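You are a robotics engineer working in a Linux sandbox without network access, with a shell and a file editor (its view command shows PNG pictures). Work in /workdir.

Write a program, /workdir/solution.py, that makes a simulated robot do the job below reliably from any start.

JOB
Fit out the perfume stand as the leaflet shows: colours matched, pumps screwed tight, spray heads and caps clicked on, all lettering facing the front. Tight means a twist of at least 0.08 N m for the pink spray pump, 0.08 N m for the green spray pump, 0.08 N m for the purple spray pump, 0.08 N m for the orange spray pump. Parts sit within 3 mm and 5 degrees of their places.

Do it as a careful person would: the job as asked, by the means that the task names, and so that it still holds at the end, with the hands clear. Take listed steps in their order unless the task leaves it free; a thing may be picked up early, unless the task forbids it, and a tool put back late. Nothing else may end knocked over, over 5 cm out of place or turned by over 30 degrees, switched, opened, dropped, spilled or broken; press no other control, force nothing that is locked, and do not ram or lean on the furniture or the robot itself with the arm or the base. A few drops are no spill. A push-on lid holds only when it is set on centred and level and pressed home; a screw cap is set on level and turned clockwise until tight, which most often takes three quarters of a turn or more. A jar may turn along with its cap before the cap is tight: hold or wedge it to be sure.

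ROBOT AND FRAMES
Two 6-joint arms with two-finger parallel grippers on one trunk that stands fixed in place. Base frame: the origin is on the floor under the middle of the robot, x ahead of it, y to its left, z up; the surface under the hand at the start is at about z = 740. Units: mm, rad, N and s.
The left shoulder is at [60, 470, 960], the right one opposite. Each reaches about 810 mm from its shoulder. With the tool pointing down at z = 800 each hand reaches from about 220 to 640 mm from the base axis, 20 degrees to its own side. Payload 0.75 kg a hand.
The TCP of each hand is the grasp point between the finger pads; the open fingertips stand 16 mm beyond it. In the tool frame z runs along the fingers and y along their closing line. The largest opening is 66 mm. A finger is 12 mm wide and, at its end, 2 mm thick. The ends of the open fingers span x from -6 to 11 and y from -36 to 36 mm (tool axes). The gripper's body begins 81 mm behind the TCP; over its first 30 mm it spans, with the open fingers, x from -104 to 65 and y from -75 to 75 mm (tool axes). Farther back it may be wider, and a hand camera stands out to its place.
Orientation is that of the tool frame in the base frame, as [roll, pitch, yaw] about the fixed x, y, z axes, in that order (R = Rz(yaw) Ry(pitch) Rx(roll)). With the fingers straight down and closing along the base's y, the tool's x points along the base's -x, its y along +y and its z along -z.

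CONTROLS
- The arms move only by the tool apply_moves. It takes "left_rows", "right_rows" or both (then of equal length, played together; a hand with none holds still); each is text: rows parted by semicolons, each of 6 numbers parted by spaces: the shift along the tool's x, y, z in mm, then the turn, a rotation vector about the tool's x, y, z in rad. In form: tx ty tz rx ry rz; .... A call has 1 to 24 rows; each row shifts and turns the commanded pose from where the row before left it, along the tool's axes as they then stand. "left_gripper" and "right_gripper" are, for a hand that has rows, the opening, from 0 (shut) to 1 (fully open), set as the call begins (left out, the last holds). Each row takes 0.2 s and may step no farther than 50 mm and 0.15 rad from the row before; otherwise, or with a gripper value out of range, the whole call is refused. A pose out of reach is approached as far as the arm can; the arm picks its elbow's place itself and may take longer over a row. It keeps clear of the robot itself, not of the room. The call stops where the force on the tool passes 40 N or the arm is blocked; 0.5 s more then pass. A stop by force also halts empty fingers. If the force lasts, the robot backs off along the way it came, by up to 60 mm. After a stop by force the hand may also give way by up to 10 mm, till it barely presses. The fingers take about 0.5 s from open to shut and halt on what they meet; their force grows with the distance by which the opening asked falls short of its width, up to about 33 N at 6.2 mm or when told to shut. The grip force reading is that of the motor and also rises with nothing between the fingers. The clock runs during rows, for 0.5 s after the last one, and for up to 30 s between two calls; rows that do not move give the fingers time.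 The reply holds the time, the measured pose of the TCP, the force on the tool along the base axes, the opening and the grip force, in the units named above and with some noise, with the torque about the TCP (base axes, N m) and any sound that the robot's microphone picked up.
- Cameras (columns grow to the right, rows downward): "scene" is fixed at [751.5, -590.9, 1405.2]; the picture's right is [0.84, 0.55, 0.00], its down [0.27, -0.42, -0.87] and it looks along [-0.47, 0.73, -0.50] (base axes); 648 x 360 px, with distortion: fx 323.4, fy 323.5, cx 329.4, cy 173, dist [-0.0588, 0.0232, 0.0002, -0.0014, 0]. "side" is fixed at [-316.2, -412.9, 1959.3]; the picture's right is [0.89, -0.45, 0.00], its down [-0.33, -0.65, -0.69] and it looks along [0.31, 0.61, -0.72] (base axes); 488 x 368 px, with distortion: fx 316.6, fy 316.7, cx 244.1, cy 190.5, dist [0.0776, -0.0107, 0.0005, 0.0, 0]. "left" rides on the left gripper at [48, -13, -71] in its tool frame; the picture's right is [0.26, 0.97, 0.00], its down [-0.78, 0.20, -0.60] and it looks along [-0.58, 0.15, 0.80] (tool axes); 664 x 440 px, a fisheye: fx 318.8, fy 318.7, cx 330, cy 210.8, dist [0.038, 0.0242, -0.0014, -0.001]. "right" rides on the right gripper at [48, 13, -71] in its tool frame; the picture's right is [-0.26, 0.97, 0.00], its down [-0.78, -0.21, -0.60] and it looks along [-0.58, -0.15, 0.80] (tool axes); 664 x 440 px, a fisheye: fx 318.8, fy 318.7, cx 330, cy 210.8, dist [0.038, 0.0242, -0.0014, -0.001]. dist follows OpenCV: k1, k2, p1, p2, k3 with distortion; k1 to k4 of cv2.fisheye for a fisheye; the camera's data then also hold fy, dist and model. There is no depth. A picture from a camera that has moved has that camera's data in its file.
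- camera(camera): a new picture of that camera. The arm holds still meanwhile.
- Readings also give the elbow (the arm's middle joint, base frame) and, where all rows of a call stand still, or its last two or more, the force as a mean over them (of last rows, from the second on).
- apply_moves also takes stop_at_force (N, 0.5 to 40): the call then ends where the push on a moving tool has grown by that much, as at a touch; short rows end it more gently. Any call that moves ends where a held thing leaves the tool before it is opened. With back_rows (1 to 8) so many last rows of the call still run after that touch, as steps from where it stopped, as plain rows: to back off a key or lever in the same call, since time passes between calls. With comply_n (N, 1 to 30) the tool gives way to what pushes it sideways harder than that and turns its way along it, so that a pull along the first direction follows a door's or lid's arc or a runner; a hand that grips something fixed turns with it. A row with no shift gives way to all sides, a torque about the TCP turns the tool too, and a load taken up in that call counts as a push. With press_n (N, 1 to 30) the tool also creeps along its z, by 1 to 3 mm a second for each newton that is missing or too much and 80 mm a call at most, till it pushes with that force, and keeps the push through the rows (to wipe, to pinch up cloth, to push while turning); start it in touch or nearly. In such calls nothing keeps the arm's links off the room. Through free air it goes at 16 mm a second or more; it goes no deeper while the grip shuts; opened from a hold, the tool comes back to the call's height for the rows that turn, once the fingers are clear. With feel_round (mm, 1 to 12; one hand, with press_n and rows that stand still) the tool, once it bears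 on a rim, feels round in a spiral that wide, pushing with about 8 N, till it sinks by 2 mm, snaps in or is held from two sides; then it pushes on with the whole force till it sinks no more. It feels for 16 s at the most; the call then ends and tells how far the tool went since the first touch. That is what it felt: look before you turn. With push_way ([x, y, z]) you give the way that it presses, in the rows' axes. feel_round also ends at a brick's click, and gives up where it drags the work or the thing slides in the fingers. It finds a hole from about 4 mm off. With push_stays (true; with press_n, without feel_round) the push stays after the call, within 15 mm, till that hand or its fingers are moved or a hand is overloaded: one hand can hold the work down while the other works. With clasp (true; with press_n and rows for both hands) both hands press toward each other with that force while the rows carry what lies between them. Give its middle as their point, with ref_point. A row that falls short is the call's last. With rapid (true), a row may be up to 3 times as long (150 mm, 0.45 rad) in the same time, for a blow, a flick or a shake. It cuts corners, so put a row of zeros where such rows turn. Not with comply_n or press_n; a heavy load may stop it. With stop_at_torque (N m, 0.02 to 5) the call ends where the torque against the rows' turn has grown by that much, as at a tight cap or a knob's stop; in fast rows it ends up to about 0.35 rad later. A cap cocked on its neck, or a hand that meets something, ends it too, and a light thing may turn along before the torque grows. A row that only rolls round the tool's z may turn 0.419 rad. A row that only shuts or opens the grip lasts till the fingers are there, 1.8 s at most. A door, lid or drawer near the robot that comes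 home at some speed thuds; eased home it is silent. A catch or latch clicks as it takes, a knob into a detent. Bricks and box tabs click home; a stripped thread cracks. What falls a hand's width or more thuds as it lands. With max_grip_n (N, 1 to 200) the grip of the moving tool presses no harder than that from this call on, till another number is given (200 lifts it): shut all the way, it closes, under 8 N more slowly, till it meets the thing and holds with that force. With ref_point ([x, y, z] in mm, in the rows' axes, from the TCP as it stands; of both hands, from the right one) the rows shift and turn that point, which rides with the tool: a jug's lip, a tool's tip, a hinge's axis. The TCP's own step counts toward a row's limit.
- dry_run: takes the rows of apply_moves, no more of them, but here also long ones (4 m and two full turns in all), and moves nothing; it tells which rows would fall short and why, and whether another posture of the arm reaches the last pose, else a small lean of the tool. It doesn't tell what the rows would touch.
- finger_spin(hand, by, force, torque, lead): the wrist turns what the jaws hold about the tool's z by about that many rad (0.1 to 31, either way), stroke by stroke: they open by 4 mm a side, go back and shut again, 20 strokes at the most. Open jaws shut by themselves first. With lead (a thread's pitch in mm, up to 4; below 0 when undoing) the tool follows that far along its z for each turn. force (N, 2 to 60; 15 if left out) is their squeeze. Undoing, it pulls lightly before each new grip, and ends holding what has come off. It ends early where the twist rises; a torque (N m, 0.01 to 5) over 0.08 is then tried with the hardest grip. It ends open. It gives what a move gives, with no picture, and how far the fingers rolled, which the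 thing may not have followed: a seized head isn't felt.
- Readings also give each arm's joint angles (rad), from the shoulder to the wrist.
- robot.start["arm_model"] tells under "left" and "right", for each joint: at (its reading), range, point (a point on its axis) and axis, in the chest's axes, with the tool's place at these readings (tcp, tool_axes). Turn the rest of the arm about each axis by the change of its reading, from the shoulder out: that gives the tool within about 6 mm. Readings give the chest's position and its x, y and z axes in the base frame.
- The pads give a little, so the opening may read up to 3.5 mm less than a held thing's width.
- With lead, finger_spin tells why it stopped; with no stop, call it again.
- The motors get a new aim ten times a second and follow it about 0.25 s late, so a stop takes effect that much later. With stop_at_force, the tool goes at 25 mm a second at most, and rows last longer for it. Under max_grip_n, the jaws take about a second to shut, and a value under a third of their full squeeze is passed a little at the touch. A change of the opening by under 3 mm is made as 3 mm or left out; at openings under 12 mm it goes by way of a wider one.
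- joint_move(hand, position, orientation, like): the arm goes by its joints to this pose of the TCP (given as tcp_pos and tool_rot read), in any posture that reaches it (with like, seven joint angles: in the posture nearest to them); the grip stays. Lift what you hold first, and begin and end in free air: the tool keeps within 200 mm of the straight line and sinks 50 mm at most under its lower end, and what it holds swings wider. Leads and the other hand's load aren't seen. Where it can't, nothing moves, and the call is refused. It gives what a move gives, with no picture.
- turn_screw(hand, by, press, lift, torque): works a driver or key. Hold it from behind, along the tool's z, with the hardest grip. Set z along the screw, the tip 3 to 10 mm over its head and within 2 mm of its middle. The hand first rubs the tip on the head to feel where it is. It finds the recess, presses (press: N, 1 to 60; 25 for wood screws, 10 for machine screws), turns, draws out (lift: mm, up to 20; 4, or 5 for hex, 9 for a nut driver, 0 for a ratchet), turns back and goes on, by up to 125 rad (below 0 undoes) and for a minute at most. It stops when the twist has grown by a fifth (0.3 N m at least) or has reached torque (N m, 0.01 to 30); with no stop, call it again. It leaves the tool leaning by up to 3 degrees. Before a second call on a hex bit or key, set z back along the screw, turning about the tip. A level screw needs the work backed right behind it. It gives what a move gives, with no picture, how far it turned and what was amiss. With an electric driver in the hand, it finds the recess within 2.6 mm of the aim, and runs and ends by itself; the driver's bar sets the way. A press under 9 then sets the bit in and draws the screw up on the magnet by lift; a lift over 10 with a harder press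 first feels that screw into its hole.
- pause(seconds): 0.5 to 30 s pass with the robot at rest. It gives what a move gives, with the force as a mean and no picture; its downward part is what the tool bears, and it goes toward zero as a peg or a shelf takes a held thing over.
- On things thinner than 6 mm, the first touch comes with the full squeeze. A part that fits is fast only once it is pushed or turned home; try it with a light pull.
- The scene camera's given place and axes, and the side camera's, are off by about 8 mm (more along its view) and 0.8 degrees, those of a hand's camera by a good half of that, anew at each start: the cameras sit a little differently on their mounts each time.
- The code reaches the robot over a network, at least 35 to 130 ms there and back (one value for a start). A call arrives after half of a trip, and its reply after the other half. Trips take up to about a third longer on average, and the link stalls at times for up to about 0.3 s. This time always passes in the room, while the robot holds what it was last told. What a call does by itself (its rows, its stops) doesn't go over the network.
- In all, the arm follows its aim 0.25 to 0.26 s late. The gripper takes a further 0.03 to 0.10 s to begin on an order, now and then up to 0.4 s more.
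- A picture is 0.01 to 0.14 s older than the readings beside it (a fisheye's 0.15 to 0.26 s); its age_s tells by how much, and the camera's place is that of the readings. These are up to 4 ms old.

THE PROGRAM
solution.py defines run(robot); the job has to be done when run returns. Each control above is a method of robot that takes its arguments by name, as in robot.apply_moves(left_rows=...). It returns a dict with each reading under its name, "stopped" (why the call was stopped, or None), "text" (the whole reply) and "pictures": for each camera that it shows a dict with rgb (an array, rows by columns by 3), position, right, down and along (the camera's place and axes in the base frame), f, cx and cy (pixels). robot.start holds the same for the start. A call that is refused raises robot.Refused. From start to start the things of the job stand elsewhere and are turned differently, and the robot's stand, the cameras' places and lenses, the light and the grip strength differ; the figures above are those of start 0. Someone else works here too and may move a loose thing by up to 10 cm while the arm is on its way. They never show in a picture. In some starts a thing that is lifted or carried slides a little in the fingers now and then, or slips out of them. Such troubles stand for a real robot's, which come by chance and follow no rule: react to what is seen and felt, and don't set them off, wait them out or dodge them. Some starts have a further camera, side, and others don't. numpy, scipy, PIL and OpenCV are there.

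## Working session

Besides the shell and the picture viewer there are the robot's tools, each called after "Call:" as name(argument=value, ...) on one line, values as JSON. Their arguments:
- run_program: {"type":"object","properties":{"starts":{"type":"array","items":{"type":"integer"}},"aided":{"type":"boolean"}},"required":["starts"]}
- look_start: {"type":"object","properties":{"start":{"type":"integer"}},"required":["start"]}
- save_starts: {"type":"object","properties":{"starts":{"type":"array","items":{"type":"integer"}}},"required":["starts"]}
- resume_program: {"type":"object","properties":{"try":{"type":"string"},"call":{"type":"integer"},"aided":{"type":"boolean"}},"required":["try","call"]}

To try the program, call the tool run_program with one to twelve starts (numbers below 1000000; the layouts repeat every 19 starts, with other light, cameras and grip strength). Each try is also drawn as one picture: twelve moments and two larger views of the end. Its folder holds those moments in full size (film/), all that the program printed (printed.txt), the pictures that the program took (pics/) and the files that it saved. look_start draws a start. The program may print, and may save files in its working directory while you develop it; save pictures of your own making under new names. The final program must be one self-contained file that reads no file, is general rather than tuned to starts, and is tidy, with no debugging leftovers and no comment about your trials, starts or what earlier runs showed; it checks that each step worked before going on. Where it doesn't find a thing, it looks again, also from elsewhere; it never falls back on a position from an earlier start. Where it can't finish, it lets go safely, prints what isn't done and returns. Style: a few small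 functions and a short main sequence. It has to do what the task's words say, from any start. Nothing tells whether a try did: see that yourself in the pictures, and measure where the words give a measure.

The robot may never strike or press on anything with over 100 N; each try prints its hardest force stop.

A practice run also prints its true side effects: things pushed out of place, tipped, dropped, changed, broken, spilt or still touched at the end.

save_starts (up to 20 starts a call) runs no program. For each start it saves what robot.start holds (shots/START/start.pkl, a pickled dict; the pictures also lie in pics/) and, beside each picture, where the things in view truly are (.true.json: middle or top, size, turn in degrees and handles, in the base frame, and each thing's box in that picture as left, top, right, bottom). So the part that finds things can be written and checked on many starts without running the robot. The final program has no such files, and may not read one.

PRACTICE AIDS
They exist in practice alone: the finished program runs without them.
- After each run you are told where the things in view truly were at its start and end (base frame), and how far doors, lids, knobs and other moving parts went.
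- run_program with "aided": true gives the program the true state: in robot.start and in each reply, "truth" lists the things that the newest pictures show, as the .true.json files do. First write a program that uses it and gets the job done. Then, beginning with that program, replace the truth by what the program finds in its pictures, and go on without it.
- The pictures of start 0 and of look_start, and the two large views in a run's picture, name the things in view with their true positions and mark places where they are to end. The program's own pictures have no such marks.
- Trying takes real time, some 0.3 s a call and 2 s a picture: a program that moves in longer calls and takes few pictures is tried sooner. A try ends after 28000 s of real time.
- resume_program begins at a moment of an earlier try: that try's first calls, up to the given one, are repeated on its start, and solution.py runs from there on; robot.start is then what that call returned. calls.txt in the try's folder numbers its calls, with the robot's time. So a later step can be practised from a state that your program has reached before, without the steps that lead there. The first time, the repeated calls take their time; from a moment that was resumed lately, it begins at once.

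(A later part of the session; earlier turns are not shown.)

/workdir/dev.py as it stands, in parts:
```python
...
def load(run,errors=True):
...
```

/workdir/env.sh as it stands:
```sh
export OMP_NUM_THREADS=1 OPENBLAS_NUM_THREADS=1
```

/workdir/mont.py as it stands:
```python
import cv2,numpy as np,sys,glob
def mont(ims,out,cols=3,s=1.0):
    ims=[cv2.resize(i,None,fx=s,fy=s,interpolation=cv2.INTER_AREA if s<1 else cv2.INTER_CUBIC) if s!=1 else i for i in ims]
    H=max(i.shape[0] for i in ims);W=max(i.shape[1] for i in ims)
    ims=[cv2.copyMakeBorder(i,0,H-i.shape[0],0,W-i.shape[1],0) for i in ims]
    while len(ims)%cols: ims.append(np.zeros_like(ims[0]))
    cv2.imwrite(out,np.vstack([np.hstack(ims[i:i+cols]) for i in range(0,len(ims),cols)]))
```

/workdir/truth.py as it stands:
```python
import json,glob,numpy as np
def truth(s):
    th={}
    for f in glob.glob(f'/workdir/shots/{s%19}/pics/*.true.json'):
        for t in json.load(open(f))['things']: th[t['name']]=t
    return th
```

```bash
cd /workdir && ls && cp -r src v/src_ctx14a && wc -l src/* && awk '/DROP/{n++} n>=1' runs/030_start192/trace.txt | cut -c1-220 | head -120
```

```text
X_3_left.pkl
X_3_right.pkl
X_4_left.pkl
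X_4_right.pkl
__pycache__
allsim.sh
base0.py
base1.py
build.sh
dev.py
dims.py
e.py
e1.py
e2.py
e3.py
e4.py
e5.py
ed.py
env.sh
err.py
exp
fake.py
fingerfit.py
geo.py
kin.py
lay.py
mc.py
mont.py
pics
runs
sfit.pkl
sfit.py
shots
show.py
sim.py
solution.py
src
start0
stat1.py
stat2.py
stat3.py
stat4.py
stat5.py
stat6.py
stat7.py
stat8.py
stat9.py
t1.py
t10.py
t11.py
t12.py
t13.py
t14.py
t15.py
t16.py
t17.py
t18.py
t19.py
t2.py
t20.py
t21.py
t22.py
t23.py
t24.py
t25.py
t26.py
t27.py
t28.py
t29.py
t3.py
t30.py
t31.py
t32.py
t33.py
t34.py
t35.py
t36.py
t37.py
t38.py
t39.py
t4.py
t40.py
t41.py
t42.py
t43.py
t44.py
t45.py
t46.py
t47.py
t48.py
t49.py
t5.py
t50.py
t51.py
t52.py
t53.py
t54.py
t55.py
t56.py
t57.py
t58.py
t59.py
t6.py
t60.py
t61.py
t62.py
t63.py
t64.py
t65.py
t66.py
t67.py
t68.py
t69.py
t7.py
t70.py
t71.py
t72.py
t73.py
t74.py
t75.py
t76.py
t77.py
t78.py
t79.py
t8.py
t80.py
t81.py
t82.py
t83.py
t84.py
t85.py
t86.py
t87.py
t88.py
t9.py
top.py
tr.sh
truth.py
v
    83 src/a_geom.py
   196 src/b_arm.py
   169 src/c_view.py
   108 src/d_stand.py
   157 src/e_parts.py
   268 src/f_find.py
   130 src/g_plan.py
   185 src/h_bench.py
   213 src/i_watch.py
   391 src/j_work.py
    51 src/k_main.py
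  1951 total
c226 t390 v62 DROP 1 [340.22 262.78 819.7 ] -76.38
c226 t390 v62 TROUBLE dropped 
c240 t416 v67 identify gold plate ([290.97 261.98 738.88] [-0.01  0.02  1.  ]) [0.82 0.25]
c242 t421 v68 inspect gold plate True [1.82 0.25]
c242 t421 v68 plan 0.60
c242 t421 v68 STANDUP left [290.97 261.98 738.88] 107.22 [-1.11 -0.01] [1.82 0.25]
c246 t425 v70 locate gold plate [ 0.61 -0.94 -0.94] [ 0.89  0.28 -0.32] 1.45
c248 t428 v70 lead [-0.6   1.99 17.49]
c249 t429 v70 glide [ 3.5  -6.27 -7.56] [-1.22 -0.57  0.01]
c250 t430 v70 glide [ 2.7   1.07 -8.09] [-0.06  0.27  0.33]
c251 t432 v70 push 3 1.71 (-7.50 6.70 20.60) 0
c252 t434 v70 grip 21.10 25.20
c257 t447 v70 meet [-1.23  1.38  0.37] [ 0.4  -0.03 -0.38]
c259 t449 v71 taken 2.30 21.10 (-4.70 -4.60 1.90)
c266 t466 v72 lead [ 1.6   2.   17.06]
c267 t468 v72 glide [-1.57 -0.96 -9.08] [ 0.46 -0.25  0.14]
c268 t469 v72 glide [-1.69 -0.16 -8.17] [0.41 0.01 0.72]
c269 t470 v72 push 5 -4.02 (2.80 3.30 8.00) 0
c274 t478 v73 inspect gold plate True [ 0.   -0.55]
c277 t486 v74 inspect gold plate True [-0.52 -0.55]
c277 t486 v74 plan 8.40
c277 t486 v74 TRANSFER gold plate right lean [0.15 0.  ] False [325.   0. 740.]
c281 t493 v76 locate gold plate [ 1.69  2.97 -1.17] [ 0.04 -0.06 -0.18] 1.12
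c281 t493 v76 TROUBLE things are not as they seemed 
c284 t497 v76 plan 8.60
c284 t497 v76 TRANSFER gold plate right lean [0.09 0.  ] False [315.  35. 740.]
c288 t501 v78 locate gold plate [ 0.12  0.08 -1.42] [ 0.03 -0.06  0.04] 1.29
c290 t504 v78 lead [-0.83  1.06 17.66]
c291 t505 v78 glide [ 1.56 -0.52 -9.83] [ 0.73  0.57 -1.41]
c292 t506 v78 glide [-5.2  -5.97 -8.97] [0.89 0.07 1.25]
c293 t508 v78 grip 2.10 24.90
c295 t512 v78 TEXT stopped in row 7 (right hand): the held thing left the tool; the commanded pose is now the measured one stopped in row 7 (right hand): the held thing left the tool; the commanded pose is now the measur
c295 t512 v78 TROUBLE the right arm was stopped in row 7 (right hand): the held thing left the tool; the commanded pose is now the measured one 
c309 t538 v83 identify gold plate ([314.89 -82.72 739.2 ] [-0.01 -0.    1.  ]) [ 0.24 -0.24]
c311 t544 v84 inspect gold plate True [ 0.24 -0.24]
c313 t545 v85 inspect gold plate True [ 0.24 -0.24]
c313 t545 v85 plan 1.00
c313 t545 v85 STANDUP right [314.89 -82.72 739.2 ] 36.82 [0.37 0.  ] [ 0.24 -0.24]
c317 t549 v87 locate gold plate [-0.39 -0.28  3.68] [-2.06  2.74 -0.37] 1.14
c319 t552 v87 lead [ 1.47  2.71 16.86]
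c320 t553 v87 glide [ -2.21  -7.37 -11.91] [-0.26  0.51 -0.27]
c321 t554 v87 glide [-0.25 -1.44 -7.75] [0.29 1.1  1.67]
c322 t555 v87 glide [-0.31 -1.19 -2.17] [0.78 0.15 0.49]
c323 t556 v87 push 3 -0.36 (-0.50 0.00 13.30) 0
c324 t558 v87 grip 21.10 24.90
c330 t574 v87 meet [0.25 0.96 0.86] [0.41 0.   0.36]
c332 t576 v88 taken 2.30 21.10 (-4.20 6.60 0.70)
c339 t593 v89 lead [ 0.9  -2.92 17.5 ]
c340 t594 v89 glide [ -2.58   5.92 -10.96] [ 0.81 -0.9   0.44]
c341 t595 v89 glide [ -3.55   1.68 -10.22] [-0.37  1.05 -0.23]
c342 t596 v89 push 5 -1.93 (3.50 -4.70 10.10) 0
c347 t605 v90 inspect gold plate True [0.63 0.  ]
c350 t612 v91 inspect gold plate True [ 0.63 -0.57]
c350 t612 v91 plan 7.30
c350 t612 v91 TRANSFER gold plate left lean [20.56  9.  ] True [524.14  52.22 753.95]
c354 t618 v93 locate gold plate [-2.08  3.76 -4.63] [-0.   -0.01 -0.26] 1.85
c356 t620 v93 lead [-2.39  4.04 14.61]
c357 t621 v93 glide [ 4.07 -7.51 -3.78] [ 0.15  1.79 -1.82]
c358 t622 v93 glide [-0.   -3.58 -6.01] [-0.54  0.59 -0.62]
c359 t624 v93 grip 2.10 25.10
c364 t633 v95 stand [ 0.22 -0.49 -0.52] [-0.08 -0.18  0.08] 0.88 92
c367 t637 v96 lead [-4.32  0.03  8.31]
c368 t638 v96 glide [8.13 0.53 3.82] [ 1.82 -0.75  7.19]
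c369 t639 v96 glide [-3.2  -1.78 -6.67] [-2.18  2.07 -7.97]
c370 t640 v96 glide [ 1.64 -1.61 -8.39] [-1.14 -0.11 -5.18]
c371 t643 v96 wagged [ 2.79 -2.88 22.62]
c374 t646 v96 twists (0.04 -0.06 0.00)
c380 t652 v98 stand [0.33 0.09 0.27] [-0.06 -0.23  0.1 ] 0.92 71
c380 t652 v98 TROUBLE the left hand finds no free way 
c386 t662 v99 lead [ 0.83 -0.76 17.82]
c387 t663 v99 glide [-0.55  0.13 -9.8 ] [-0.16 -0.14 -0.17]
c388 t664 v99 glide [ 0.65  1.97 -7.78] [ 1.34 -0.5   3.21]
c389 t665 v99 glide [-2.81 -0.37 -3.66] [ 0.76 -0.54  0.68]
c390 t666 v99 push 5 -6.50 (1.70 -4.30 3.70) 0
c403 t689 v104 identify gold plate ([374.14  36.95 734.54] [0. 0. 1.]) [ 0.08 -0.1 ]
c405 t694 v105 inspect gold plate True [-0.1  -0.56]
c408 t702 v106 inspect gold plate True [ 0.37 -0.56]
c408 t702 v106 plan 6.40
c408 t702 v106 TRANSFER gold plate left lean [20.  9.] True [524.68  51.92 753.7 ]
c412 t709 v108 locate gold plate [-0.87  0.66 -1.44] [ 0.02 -0.03  0.29] 1.72
c414 t712 v108 lead [-0.93  3.2  16.58]
c415 t713 v108 glide [ 1.73 -7.78 -5.12] [ 0.29 -0.34 -0.6 ]
c416 t714 v108 glide [ 0.83 -0.08 -7.37] [ 0.09 -0.63  0.31]
c417 t716 v108 grip 2.10 25.20
c422 t725 v110 stand [-0.19  0.05 -0.42] [-0.03 -0.15 -0.09] 0.91 100
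c425 t728 v111 lead [ 0.55 -0.82 16.96]
c426 t729 v111 glide [ 0.96  1.21 -8.97] [-0.03  1.69 -0.52]
c427 t730 v111 glide [-2.54 -2.91 -7.52] [-0.43 -1.78  2.29]
c428 t731 v111 glide [ 2.2   3.62 -2.01] [ 0.1  -0.06 -2.7 ]
c429 t734 v111 wagged [ 0.45 -0.15 20.25]
c432 t738 v111 twists (0.13 -0.20 0.01)
c433 t739 v111 glide [ -3.79  -3.7  -21.3 ] [2.61 3.69 3.7 ]
c434 t741 v111 glide [ -3.89  -1.92 -17.03] [ 1.07  4.47 -0.19]
c435 t742 v111 push 3 -4.00 (-2.40 6.40 12.60) 0
c440 t751 v112 plate 1 [0.   0.   0.   0.   0.79 0.21 0.   0.   0.  ] (9.57 3.94 2.75)
c442 t761 v112 END cpu 61.12 (pink pump green pump purple pump orange pump pink head green head purple head orange head pink cap green cap purple cap orange cap)
```

```bash
cd /workdir && . ./env.sh && cat dev.py | head -70; cat > t89.py <<'EOF'
import sys, pickle
run=sys.argv[1]
d=pickle.load(open(f'runs/{run}/dev.pkl','rb'))
print(d.keys())
for i,v in enumerate(d['views']):
    if i<int(sys.argv[2]): continue
    tr=v.get('truth') if isinstance(v,dict) else None
    if tr is None: continue
    for t in tr:
        if 'plate' in t.get('name',''):
            print(i,{k:t[k] for k in t if k not in('name','box')})
EOF
timeout 200 python t89.py 030_start192 60 | cut -c1-230
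```

```text
import pickle,glob,json,os,sys,time
from mont import mont
from truth import truth
import traceback
DBG=[]
def note(*a): pass
exec(''.join(open(f).read() for f in sorted(glob.glob('/workdir/src/*.py'))))
np.set_printoptions(precision=2, suppress=True, linewidth=200)
class FakeRobot:
    def __init__(s,start): s.start=start
def startof(s): return pickle.load(open(f'/workdir/shots/{s}/start.pkl','rb'))
def draw(view,edges=(),s=1,gamma=1,mask=False):
    im=(255*(view.image[...,::-1]/255).clip(0,1)**gamma).astype('u1')
    im=cv2.resize(im,None,fx=s,fy=s,interpolation=cv2.INTER_CUBIC)
    if mask:
        c,_=cv2.findContours(cv2.resize(view.free,None,fx=s,fy=s).astype('u1'),cv2.RETR_LIST,cv2.CHAIN_APPROX_NONE);cv2.drawContours(im,c,-1,(255,255,0),1)
    for e in edges:
        if e.view is not view: continue
        for u,hit,fr in zip(e.found-e.offsets[:,None]*e.normals,e.hits(),e.free):
            cv2.circle(im,tuple(np.round((u+.5)*s-.5).astype(int)),1,(0,255,0) if hit else (0,0,255) if fr else (255,0,0),-1)
    return im
def load(run,errors=True):
    D=pickle.load(open(glob.glob(f'/workdir/runs/{run}/dev.pkl')[0],'rb'))
    arms={h:Arm(FakeRobot(D['start']),h) for h in ('left','right')};views=[]
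    if errors and 'errors' in D:
        for a,e in zip(arms.values(),D['errors']): a.errors=e
    for i,v in enumerate(D['views']):
        a=arms[v['side']];a.joints,a.opening=v['joints'],v['opening']
        w=View(a,{**v['picture'],'rgb':cv2.imdecode(v['picture']['rgb'],1)});w.tag=v['tag'];w.index=i;w.truth=v['truth'];views.append(w)
    return D,arms,views
def crop(v,p,mm=55,size=300,im=None,s=1):
    u=v.project(np.array(p,float));r=mm*320/norm(np.array(p)-v.eye[:3,3])
    up=v.project(np.array(p,float)+Z)-u;a=np.arctan2(up[0],-up[1]);k=size/2/r/s;u=(u+.5)*s-.5
    R=k*np.array([[np.cos(a),np.sin(a)],[-np.sin(a),np.cos(a)]])
    return cv2.warpAffine(v.image[...,::-1].clip(0,255).astype('u1') if im is None else im,np.c_[R,size/2-R@u],(size,size),flags=cv2.INTER_CUBIC)
HEIGHT={'bottle':(0,70),'pump':(-48,27),'head':(0,14),'cap':(0,39),'plate':(0,22)}
def true_pose(t):
    k=t['name'].split()[-1];lo,hi=HEIGHT[k]
    return frame(rad(t['yaw'])*Z,t['centre'])@shift(z=-(lo+hi)/2)
def prep(run):
    D,arms,views=load(run)
    for a in arms.values(): a.white=white_of([v for v in views if v.arm is a and v.tag=='survey'],D['stand'])
    return D,arms,views
def bench_at(D,i):
    b=Bench(FakeRobot(D['start']));d=D['views'][i]
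    for a,e,w in zip(b.arms,D['errors'],D['white']): a.errors,a.white=e,w
    for p in b.parts.values(): p.pose,p.fitted=d['poses'][p.name]
    b.stand,b.fixtures,b.bare,b.holes,b.floor=d['stand'],D['fixtures'],D['bare'],D['holes'],TABLE
    return b
dict_keys(['views', 'log', 'calls', 'time', 'truth', 'path', 'moves', 'stand', 'start', 'errors', 'white', 'fixtures', 'bare', 'holes'])Traceback (most recent call last):
  File "/workdir/t89.py", line 10, in <module>
    if 'plate' in t.get('name',''):
                  ^^^^^
AttributeError: 'str' object has no attribute 'get'
```

```bash
cd /workdir && cat src/i_watch.py
```

```text
# ---------------------------------------------------------------- keeping track of the things

def identify(bench, views, parts, low=WORKSPACE[0], high=WORKSPACE[1]):
    """Looks for parts in pictures, and tells which way round they are."""
    known = {None: [solid for solid in bench.fixtures if solid[:, 2].max() > RACK_TOP + 1]}
    for part in bench.parts.values():
        known.setdefault(part.colour, []).extend([] if part in parts else part.solids())
    find_parts(views, parts, known, low, high)
    for part in parts:
        if part.pose is not None:
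            turn_right_way(views, part, bench.solids(part))
            part.last, part.inspected = part.pose, False
        note('identify', part.name, None if part.pose is None else (part.pose[:3, 3], part.pose[:3, 2]), part.evidence)


def search(bench, wanted=None):
    """Looks for each lost part from several sides: where it was last, or by its like, and then all over the table."""
    for part in bench.parts.values():
        if part.pose is None and (part is wanted or not part.searches):
            part.searches += 1
            like = [other.last for other in bench.parts.values() if other.kind == part.kind and other.last is not None]
            centre = np.r_[(np.mean(like or [bench.stand], 0) if part.last is None else part.last)[:2, 3], STAND_TOP]
            views = bench.circle(bench.nearest_arm(centre), centre, np.roll(STATIONS, part.searches + part.mishaps // 2, 0)[[0, 1, 3, 4, 6]])
            identify(bench, views, [part], centre - 160, centre + 160)
            if part.pose is None:
                views += [view for arm in bench.arms for view in bench.overview(arm, 1040 - 13 * (part.searches % 6))]
                identify(bench, views, [part])


def lose(part, why):
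    part.pose, part.fitted = None, False
    raise Trouble('the %s %s' % (part.name, why))


def look_at(bench, part, pose):
    """A picture that shows where a pose has a part's mark, as squarely as a hand can manage; or None."""
    points, facing, room, options = carry(pose, part.mark.points), pose[:3, :3] @ part.mark.facing, bench.room(part), []
    spot = points.mean(0)
    points = np.vstack([spot + 12 * RING[::4], spot + 1.3 * (points[::3] - spot)])
    for bearing, out, up in itertools.product(rad(np.arange(0, 360, 30)), (70, 120, 170), (130, 190)):
        eye = spot + up * Z - out * np.array([np.cos(bearing), np.sin(bearing), 0])
        sharpness = unit(eye - spot) @ facing / norm(eye - spot)
        if sharpness > 0.0012 and room.gap(room.tight, np.eye(4), np.linspace(spot, eye, 30)[1:]) > 0:
            for arm, turn, lean in itertools.product(bench.arms, rad([0, -45, 45]), (0, 20, 40)):
                tool = leaning(arm, eye, lean) @ down(bearing + turn) @ shift(*-arm.mount()[:3, 3])
                if arm.reaches(tool, 0.04) and bench.share_seen(arm, tool, points) == 1:
                    options.append((sharpness * (1 if arm in bench.out else 0.6) - 1e-5 * lean, arm, tool))
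    options.sort(key=lambda option: -option[0])
    for arm in dict.fromkeys(arm for _, arm, _ in options):
        view = bench.look(arm, [tool for _, other, tool in options if other is arm])
        if view:
            return view


def inspect(bench, part):
    """Looks at a part from more sides while it is not clear which way round it is."""
    tried = []
    while not part.inspected:
        rivals = [pose for pose, evidence in zip(part.alike(), part.evidence) if evidence > part.evidence[0] - 0.7]
        untried = [pose for pose in rivals if not any(np.allclose(pose, other, atol=0.1) for other in tried)]
        part.inspected = len(rivals) == 1 or not untried
        if not part.inspected:
            tried.append(untried[0])
            view = look_at(bench, part, untried[0])
            turn_right_way([view] if view else [], part, bench.solids(part))
            note('inspect', part.name, bool(view), part.evidence)


def notice_moves(bench, views):
    """Marks as lost the loose parts in whose places the pictures show nothing."""
    for part in bench.parts.values():
        if part.pose is not None and not part.fitted and part is not bench.held:
            points = part.middle() + 0.6 * (carry(part.pose, part.body[::5]) - part.middle())
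            near = [view.past(in_front(view, part, bench.furniture())) for view in views
                    if norm(view.eye[:3, 3] - part.middle()) < 300]
            counts = votes(near, points).sum(1) / len(points)
            if counts[LABEL['wood']] + counts[LABEL['grey']] > 1.5 and counts[LABEL[part.colour]] < 0.02:
                note('gone', part.name, counts)
                part.pose = None


def locate(bench, part, views):
    """Measures a loose part in close pictures."""
    others = [view.past(in_front(view, part, bench.solids(part))) for view in views]
    pose, _ = refine(others, part, part.pose)
    note('locate', part.name, pose[:3, 3] - part.pose[:3, 3], np.degrees(turn_of(pose @ inv(part.pose))), resemblance(others, part, pose))
    if resemblance(others, part, pose) < 0.7:
        lose(part, 'is not where it was')
    part.pose = part.last = pose
    notice_moves(bench, views)


def measure_hold(bench, views):
    """Measures how the held part sits between the fingers. Gives how far it has moved there: infinite if it is not found."""
    part, before, downward = bench.held, bench.hold, unit(views[0].arm.tool()[2, :3] * [-1, 0, -1])
    if views[0].opening < part.handle.width - 3 and not bench.slid:
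        bench.slid, bench.hold = True, shift(*(part.handle.height / 2 + 2) * downward) @ before
        raise Trouble('the %s has slid to the fingertips' % part.name)
    if bench.slid or part.kind in PLATE_FORMS:  # The camera sees little of the plate, which tells less than the grasp does.
        return 0
    alike = bench.solids(*[other for other in bench.parts.values() if other.colour != part.colour or other is part])
    in_hand = [view.past(alike) for view in views]
    for view in in_hand:
        view.eye = view.arm.mount()
    axes, fits = frame(np.column_stack([np.cross(Y, downward), Y, downward]), (PAD, 0, part.handle.depth)), []
    for drop, tilt in itertools.product((0, 4, 8), rad([0, -12, 12])):
        pose, edges, _ = fit(part_edges(in_hand, part.colour, part.pieces), axes @ frame(tilt * Y, drop * Z) @ inv(axes) @ before,
                             [0.01, 0.04, 0.01, 0.7, 0.4, 2], (10, 6, 4, 2, 2), axes)
        fits.append((share_found(edges, 15) - 0.1 * bool(fits), pose, in_sight(edges)))
        if fits[0][0] > 0.6:
            break
    share, pose, _ = max(fits, key=lambda found: found[0])
    note('hold', part.name, (inv(axes) @ pose @ inv(before) @ axes)[:3, 3], np.degrees(turn_of(inv(axes) @ pose @ inv(before) @ axes)), np.round([f[0] for f in fits], 2), fits[0][2], views[0].opening)
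    bench.hold = pose if share > 0.4 else before
    for view in views:
        view.load = [carry(view.arm.tool(view.joints) @ bench.hold, corners) for corners, _ in part.pieces]
    if share < 0.33 and fits[0][2] > 20:
        return np.inf
    return norm(carry(before, part.corners) - carry(bench.hold, part.corners), axis=1).max()


def stack_of(bench, colour):
    """The parts of a colour that are in the stand, from the bottom up."""
    return [part for part in bench.parts.values() if part.colour == colour and part.fitted]


def stack_edges(bench, views, colour):
    """The outline of a bottle in its pocket and of what is on it, in the frame of the stand."""
    stack = stack_of(bench, colour)
    bottle, pieces = stack[0], [(block(15.9, 15.9, 20, 58.2, 1.3), True)] + (stack[0].pieces[1:] if len(stack) == 1 else [])
    for part in stack[1:]:
        height = carry(inv(bottle.pose), part.pose[:3, 3])[2]
        pieces = [piece for piece in pieces if piece[0][:, 2].min() < height - 3] + [(c + height * Z, paint) for c, paint in part.top]
    clear = [view.past(view.load + in_front(view, bottle, bench.solids(bench.held, *stack))) for view in views]
    return part_edges(clear, colour, [(carry(POCKET[colour], corners), paint) for corners, paint in pieces])


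def fit_stand(bench, views, guess):
    """Fits the stand with its bottles, and then its own edges where those leave them in sight. Gives its pose and the edges."""
    solids = [carry(guess @ inv(bench.stand), solid) if part.fitted else solid
              for part in bench.parts.values() if part is not bench.held for solid in part.solids()]
    own = stand_edges([view.past(solids + view.load) for view in views])
    models = [own] + [stack_edges(bench, views, colour) for colour in COLOURS if stack_of(bench, colour)]
    pose = fit(lambda *trial: [edges for model in models for edges in model(*trial)],
               guess, [0.002, 0.002, 0.04, 4, 4, 1.5], (12, 8, 5, 3))[0]
    return fit(own, pose, [0.002, 0.002, 0.01, 1, 1, 1], (2, 2))[:2]


def measure_stand(bench, views):
    """Measures the stand in close pictures. Tells whether it is still about where it was."""
    pose, edges = fit_stand(bench, views, bench.stand)
    note('stand', pose[:3, 3] - bench.stand[:3, 3], np.degrees(turn_of(pose @ inv(bench.stand))), share_found(edges), sum(e.free.sum() for e in edges))
    if in_sight(edges) > 40 and share_found(edges) < 0.35:
        find_stand_again(bench)
        return False
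    bench.shift_stand(frame(yaw_of(pose) * Z, pose[:3, 3]))
    return True


def find_stand_again(bench):
    """Looks for the stand round its last place. Gives the pictures."""
    centre, arm = bench.stand[:3, 3], next(iter(bench.out))
    views = bench.circle(arm if bench.held else bench.nearest_arm(centre), centre, STATIONS[::2])
    guesses = [bench.stand] + [guess for view in views
                               for guess in stand_guesses(view, centre, 120, yaw_of(bench.stand) + rad(np.arange(-45, 46, 5)))[:3]]
    fits = [fit_stand(bench, views, guess) for guess in guesses]
    pose, edges = max(fits, key=lambda found: sum(marks.hits().sum() for marks in found[1]))
    note('stand again', pose[:3, 3] - centre, share_found(edges))
    if share_found(edges) > 0.4:
        bench.shift_stand(frame(yaw_of(pose) * Z, pose[:3, 3]))
    return views


def measure_stack(bench, views, colour):
    """Fits a bottle in the stand, with what is on it, to pictures. Tells whether the top part is there, or None if it is hidden."""
    stack = stack_of(bench, colour)
    stand, edges, _ = fit(stack_edges(bench, views, colour), bench.stand, [0.002, 0.002, 0.02, 1.5, 1.5, 1], (8, 6, 4, 3, 2, 2),
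                          bench.stand @ POCKET[colour])
    change = stand @ POCKET[colour] @ inv(stack[0].pose)
    top = [marks for marks in edges if marks.points[:, 2].min() > (inv(stand) @ change @ stack[-1].pose)[2, 3] - 0.1]
    note('stack', stack[-1].name, (change @ stack[0].pose - stack[0].pose)[:3, 3], share_found(edges), share_found(top), sum(e.free.sum() for e in top))
    for part in stack if len(views) == 2 else []:
        part.pose = change @ part.pose
    return bool(share_found(top) > 0.25) if in_sight(top) > 12 else None


def confirm_stack(bench, views, colour):
    """Measures a stack. Its top part counts as lost if it is not locked on and further pictures do not show it either."""
    top = stack_of(bench, colour)[-1]
    if measure_stack(bench, views, colour) is False:
        if not measure_stack(bench, find_stand_again(bench), colour) and (top.kind == 'bottle' or not top.done()):
            lose(top, 'is not in its seat')


def check_plate(bench, plate):
    """The name plate counts as loose again if its lettering is at the back, or if it slopes with one end on the stand."""
    view = look_at(bench, plate, plate.pose)
    views = [view] if view else bench.circle(bench.nearest_arm(plate.middle()), plate.middle(), STATIONS[1::2])
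    counts = votes(views, carry(plate.pose, patch(range(-50, 51, 4), (13, 16, 19), 0))).sum(1)
    if counts[LABEL['gold']] + counts[LABEL['wood']] < 0.25 * counts[:-1].sum():
        lose(plate, 'is not in its slot')
    band = patch(range(-50, 51), np.arange(13, 38, 0.5), 0).reshape(101, -1, 3)

    def sharpness(slope):
        profiles = [np.log(view.from_above(carry(plate.pose @ frame(slope * Y), band))[0] + 10).mean(0) for view in views]
        return sum((np.diff(profile, axis=0) ** 2).sum() for profile in profiles)

    slope = max((0, 0.08, -0.08), key=sharpness)
    note('plate', len(views), counts / counts.sum(), [10 * sharpness(s) for s in (0, 0.08, -0.08)])
    plate.pose = plate.pose @ frame(slope * Y, (-75 * slope, 0, 60 * abs(slope)))
    plate.fitted = not turn_right_way(views, plate, bench.solids(plate)) and not slope
```

```bash
cd /workdir && . ./env.sh && cat > t89.py <<'EOF'
import sys, pickle
run=sys.argv[1]
d=pickle.load(open(f'runs/{run}/dev.pkl','rb'))
for i,v in enumerate(d['views']):
    if i<int(sys.argv[2]): continue
    tr=v.get('truth')
    if not tr: continue
    for n,t in tr.items():
        if 'plate' in n:
            print(i,v['tag'],{k:t[k] for k in t if k in('centre','yaw','tilt','size')})
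print({n:{k:t[k] for k in t if k in('centre','yaw','tilt')} for n,t in d['truth'].items() if 'plate' in n or 'stand' in n})
EOF
timeout 200 python t89.py 030_start192 60 | cut -c1-200; for s in 191 196 199 201 208; do timeout 100 python t89.py 030_start$s 1000; done
```

```text
60 work {'centre': [362.0, 268.0, 760.0], 'size': [120.0, 3.0, 22.0], 'yaw': -89.0, 'tilt': 0}
61 work {'centre': [362.0, 268.0, 760.0], 'size': [120.0, 3.0, 22.0], 'yaw': -89.0, 'tilt': 0}
62 work {'centre': [292.0, 262.0, 741.0], 'size': [120.0, 3.0, 22.0], 'yaw': -73.0, 'tilt': 90}
63 work {'centre': [292.0, 262.0, 741.0], 'size': [120.0, 3.0, 22.0], 'yaw': -73.0, 'tilt': 90}
64 work {'centre': [292.0, 262.0, 741.0], 'size': [120.0, 3.0, 22.0], 'yaw': -73.0, 'tilt': 90}
65 work {'centre': [292.0, 262.0, 741.0], 'size': [120.0, 3.0, 22.0], 'yaw': -73.0, 'tilt': 90}
66 work {'centre': [292.0, 262.0, 741.0], 'size': [120.0, 3.0, 22.0], 'yaw': -73.0, 'tilt': 90}
67 work {'centre': [292.0, 262.0, 741.0], 'size': [120.0, 3.0, 22.0], 'yaw': -73.0, 'tilt': 90}
68 work {'centre': [292.0, 262.0, 741.0], 'size': [120.0, 3.0, 22.0], 'yaw': -73.0, 'tilt': 90}
69 work {'centre': [292.0, 262.0, 741.0], 'size': [120.0, 3.0, 22.0], 'yaw': -73.0, 'tilt': 90}
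70 work {'centre': [336.0, 2.0, 984.0], 'size': [120.0, 3.0, 22.0], 'yaw': -180.0, 'tilt': 45}
71 work {'centre': [314.0, -153.0, 782.0], 'size': [120.0, 3.0, 22.0], 'yaw': -127.0, 'tilt': 0}
72 work {'centre': [312.0, -158.0, 751.0], 'size': [120.0, 3.0, 22.0], 'yaw': -126.0, 'tilt': 0}
73 work {'centre': [312.0, -158.0, 751.0], 'size': [120.0, 3.0, 22.0], 'yaw': -126.0, 'tilt': 0}
74 work {'centre': [312.0, -158.0, 751.0], 'size': [120.0, 3.0, 22.0], 'yaw': -126.0, 'tilt': 0}
75 work {'centre': [312.0, -158.0, 751.0], 'size': [120.0, 3.0, 22.0], 'yaw': -126.0, 'tilt': 0}
76 work {'centre': [312.0, -158.0, 751.0], 'size': [120.0, 3.0, 22.0], 'yaw': -126.0, 'tilt': 0}
77 work {'centre': [312.0, -158.0, 751.0], 'size': [120.0, 3.0, 22.0], 'yaw': -126.0, 'tilt': 0}
78 work {'centre': [318.0, -81.0, 741.0], 'size': [120.0, 3.0, 22.0], 'yaw': -143.0, 'tilt': 90}
79 work {'centre': [318.0, -81.0, 741.0], 'size': [120.0, 3.0, 22.0], 'yaw': -143.0, 'tilt': 90}
80 work {'centre': [318.0, -81.0, 741.0], 'size': [120.0, 3.0, 22.0], 'yaw': -143.0, 'tilt': 90}
81 work {'centre': [318.0, -81.0, 741.0], 'size': [120.0, 3.0, 22.0], 'yaw': -143.0, 'tilt': 90}
82 work {'centre': [318.0, -81.0, 741.0], 'size': [120.0, 3.0, 22.0], 'yaw': -143.0, 'tilt': 90}
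83 work {'centre': [318.0, -81.0, 741.0], 'size': [120.0, 3.0, 22.0], 'yaw': -143.0, 'tilt': 90}
84 work {'centre': [318.0, -81.0, 741.0], 'size': [120.0, 3.0, 22.0], 'yaw': -143.0, 'tilt': 90}
85 work {'centre': [318.0, -81.0, 741.0], 'size': [120.0, 3.0, 22.0], 'yaw': -143.0, 'tilt': 90}
86 work {'centre': [318.0, -81.0, 741.0], 'size': [120.0, 3.0, 22.0], 'yaw': -143.0, 'tilt': 90}
87 work {'centre': [332.0, 2.0, 977.0], 'size': [120.0, 3.0, 22.0], 'yaw': 3.0, 'tilt': 135}
88 work {'centre': [307.0, 50.0, 777.0], 'size': [120.0, 3.0, 22.0], 'yaw': -66.0, 'tilt': 180}
89 work {'centre': [305.0, 51.0, 751.0], 'size': [120.0, 3.0, 22.0], 'yaw': -66.0, 'tilt': 180}
90 work {'centre': [305.0, 51.0, 751.0], 'size': [120.0, 3.0, 22.0], 'yaw': -66.0, 'tilt': 180}
91 work {'centre': [305.0, 51.0, 751.0], 'size': [120.0, 3.0, 22.0], 'yaw': -66.0, 'tilt': 180}
92 work {'centre': [305.0, 51.0, 751.0], 'size': [120.0, 3.0, 22.0], 'yaw': -66.0, 'tilt': 180}
93 work {'centre': [537.0, 64.0, 830.0], 'size': [120.0, 3.0, 22.0], 'yaw': -95.0, 'tilt': 169}
94 work {'centre': [497.0, 40.0, 858.0], 'size': [120.0, 3.0, 22.0], 'yaw': -95.0, 'tilt': 169}
95 work {'centre': [532.0, 48.0, 825.0], 'size': [120.0, 3.0, 22.0], 'yaw': -95.0, 'tilt': 169}
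96 work {'centre': [536.0, 80.0, 831.0], 'size': [120.0, 3.0, 22.0], 'yaw': -95.0, 'tilt': 167}
97 work {'centre': [499.0, 55.0, 846.0], 'size': [120.0, 3.0, 22.0], 'yaw': -95.0, 'tilt': 166}
98 work {'centre': [383.0, 31.0, 782.0], 'size': [120.0, 3.0, 22.0], 'yaw': -49.0, 'tilt': 173}
99 work {'centre': [377.0, 38.0, 751.0], 'size': [120.0, 3.0, 22.0], 'yaw': -49.0, 'tilt': 180}
100 work {'centre': [377.0, 38.0, 751.0], 'size': [120.0, 3.0, 22.0], 'yaw': -49.0, 'tilt': 180}
101 work {'centre': [377.0, 38.0, 751.0], 'size': [120.0, 3.0, 22.0], 'yaw': -49.0, 'tilt': 180}
102 work {'centre': [377.0, 38.0, 751.0], 'size': [120.0, 3.0, 22.0], 'yaw': -49.0, 'tilt': 180}
103 work {'centre': [377.0, 38.0, 751.0], 'size': [120.0, 3.0, 22.0], 'yaw': -49.0, 'tilt': 180}
104 work {'centre': [377.0, 38.0, 751.0], 'size': [120.0, 3.0, 22.0], 'yaw': -49.0, 'tilt': 180}
105 work {'centre': [377.0, 38.0, 751.0], 'size': [120.0, 3.0, 22.0], 'yaw': -49.0, 'tilt': 180}
106 work {'centre': [377.0, 38.0, 751.0], 'size': [120.0, 3.0, 22.0], 'yaw': -49.0, 'tilt': 180}
107 work {'centre': [377.0, 38.0, 751.0], 'size': [120.0, 3.0, 22.0], 'yaw': -49.0, 'tilt': 180}
108 work {'centre': [538.0, 63.0, 827.0], 'size': [120.0, 3.0, 22.0], 'yaw': -95.0, 'tilt': 166}
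109 work {'centre': [497.0, 47.0, 855.0], 'size': [120.0, 3.0, 22.0], 'yaw': -95.0, 'tilt': 165}
110 work {'centre': [531.0, 46.0, 823.0], 'size': [120.0, 3.0, 22.0], 'yaw': -95.0, 'tilt': 165}
111 work {'centre': [527.0, 49.0, 772.0], 'size': [120.0, 3.0, 22.0], 'yaw': -95.0, 'tilt': 180}
{'tester stand': {'centre': [498.0, 52.0, 755.0], 'yaw': 85.0, 'tilt': 0}, 'name plate': {'centre': [527.0, 49.0, 772.0], 'yaw': -95.0, 'tilt': 180}}
{'tester stand': {'centre': [416.0, 142.0, 755.0], 'yaw': -108.0, 'tilt': 0}, 'name plate': {'centre': [388.0, 150.0, 772.0], 'yaw': -108.0, 'tilt': 0}}
{'tester stand': {'centre': [353.0, -57.0, 755.0], 'yaw': -86.0, 'tilt': 0}, 'name plate': {'centre': [324.0, -58.0, 772.0], 'yaw': -86.0, 'tilt': 0}}
{'tester stand': {'centre': [475.0, 56.0, 755.0], 'yaw': -98.0, 'tilt': 0}, 'name plate': {'centre': [446.0, 59.0, 772.0], 'yaw': -98.0, 'tilt': 0}}
{'tester stand': {'centre': [452.0, 92.0, 755.0], 'yaw': 102.0, 'tilt': 0}, 'name plate': {'centre': [480.0, 99.0, 772.0], 'yaw': 102.0, 'tilt': 0}}
{'tester stand': {'centre': [344.0, -81.0, 755.0], 'yaw': 159.0, 'tilt': 0}, 'name plate': {'centre': [355.0, -54.0, 772.0], 'yaw': 159.0, 'tilt': 0}}
```

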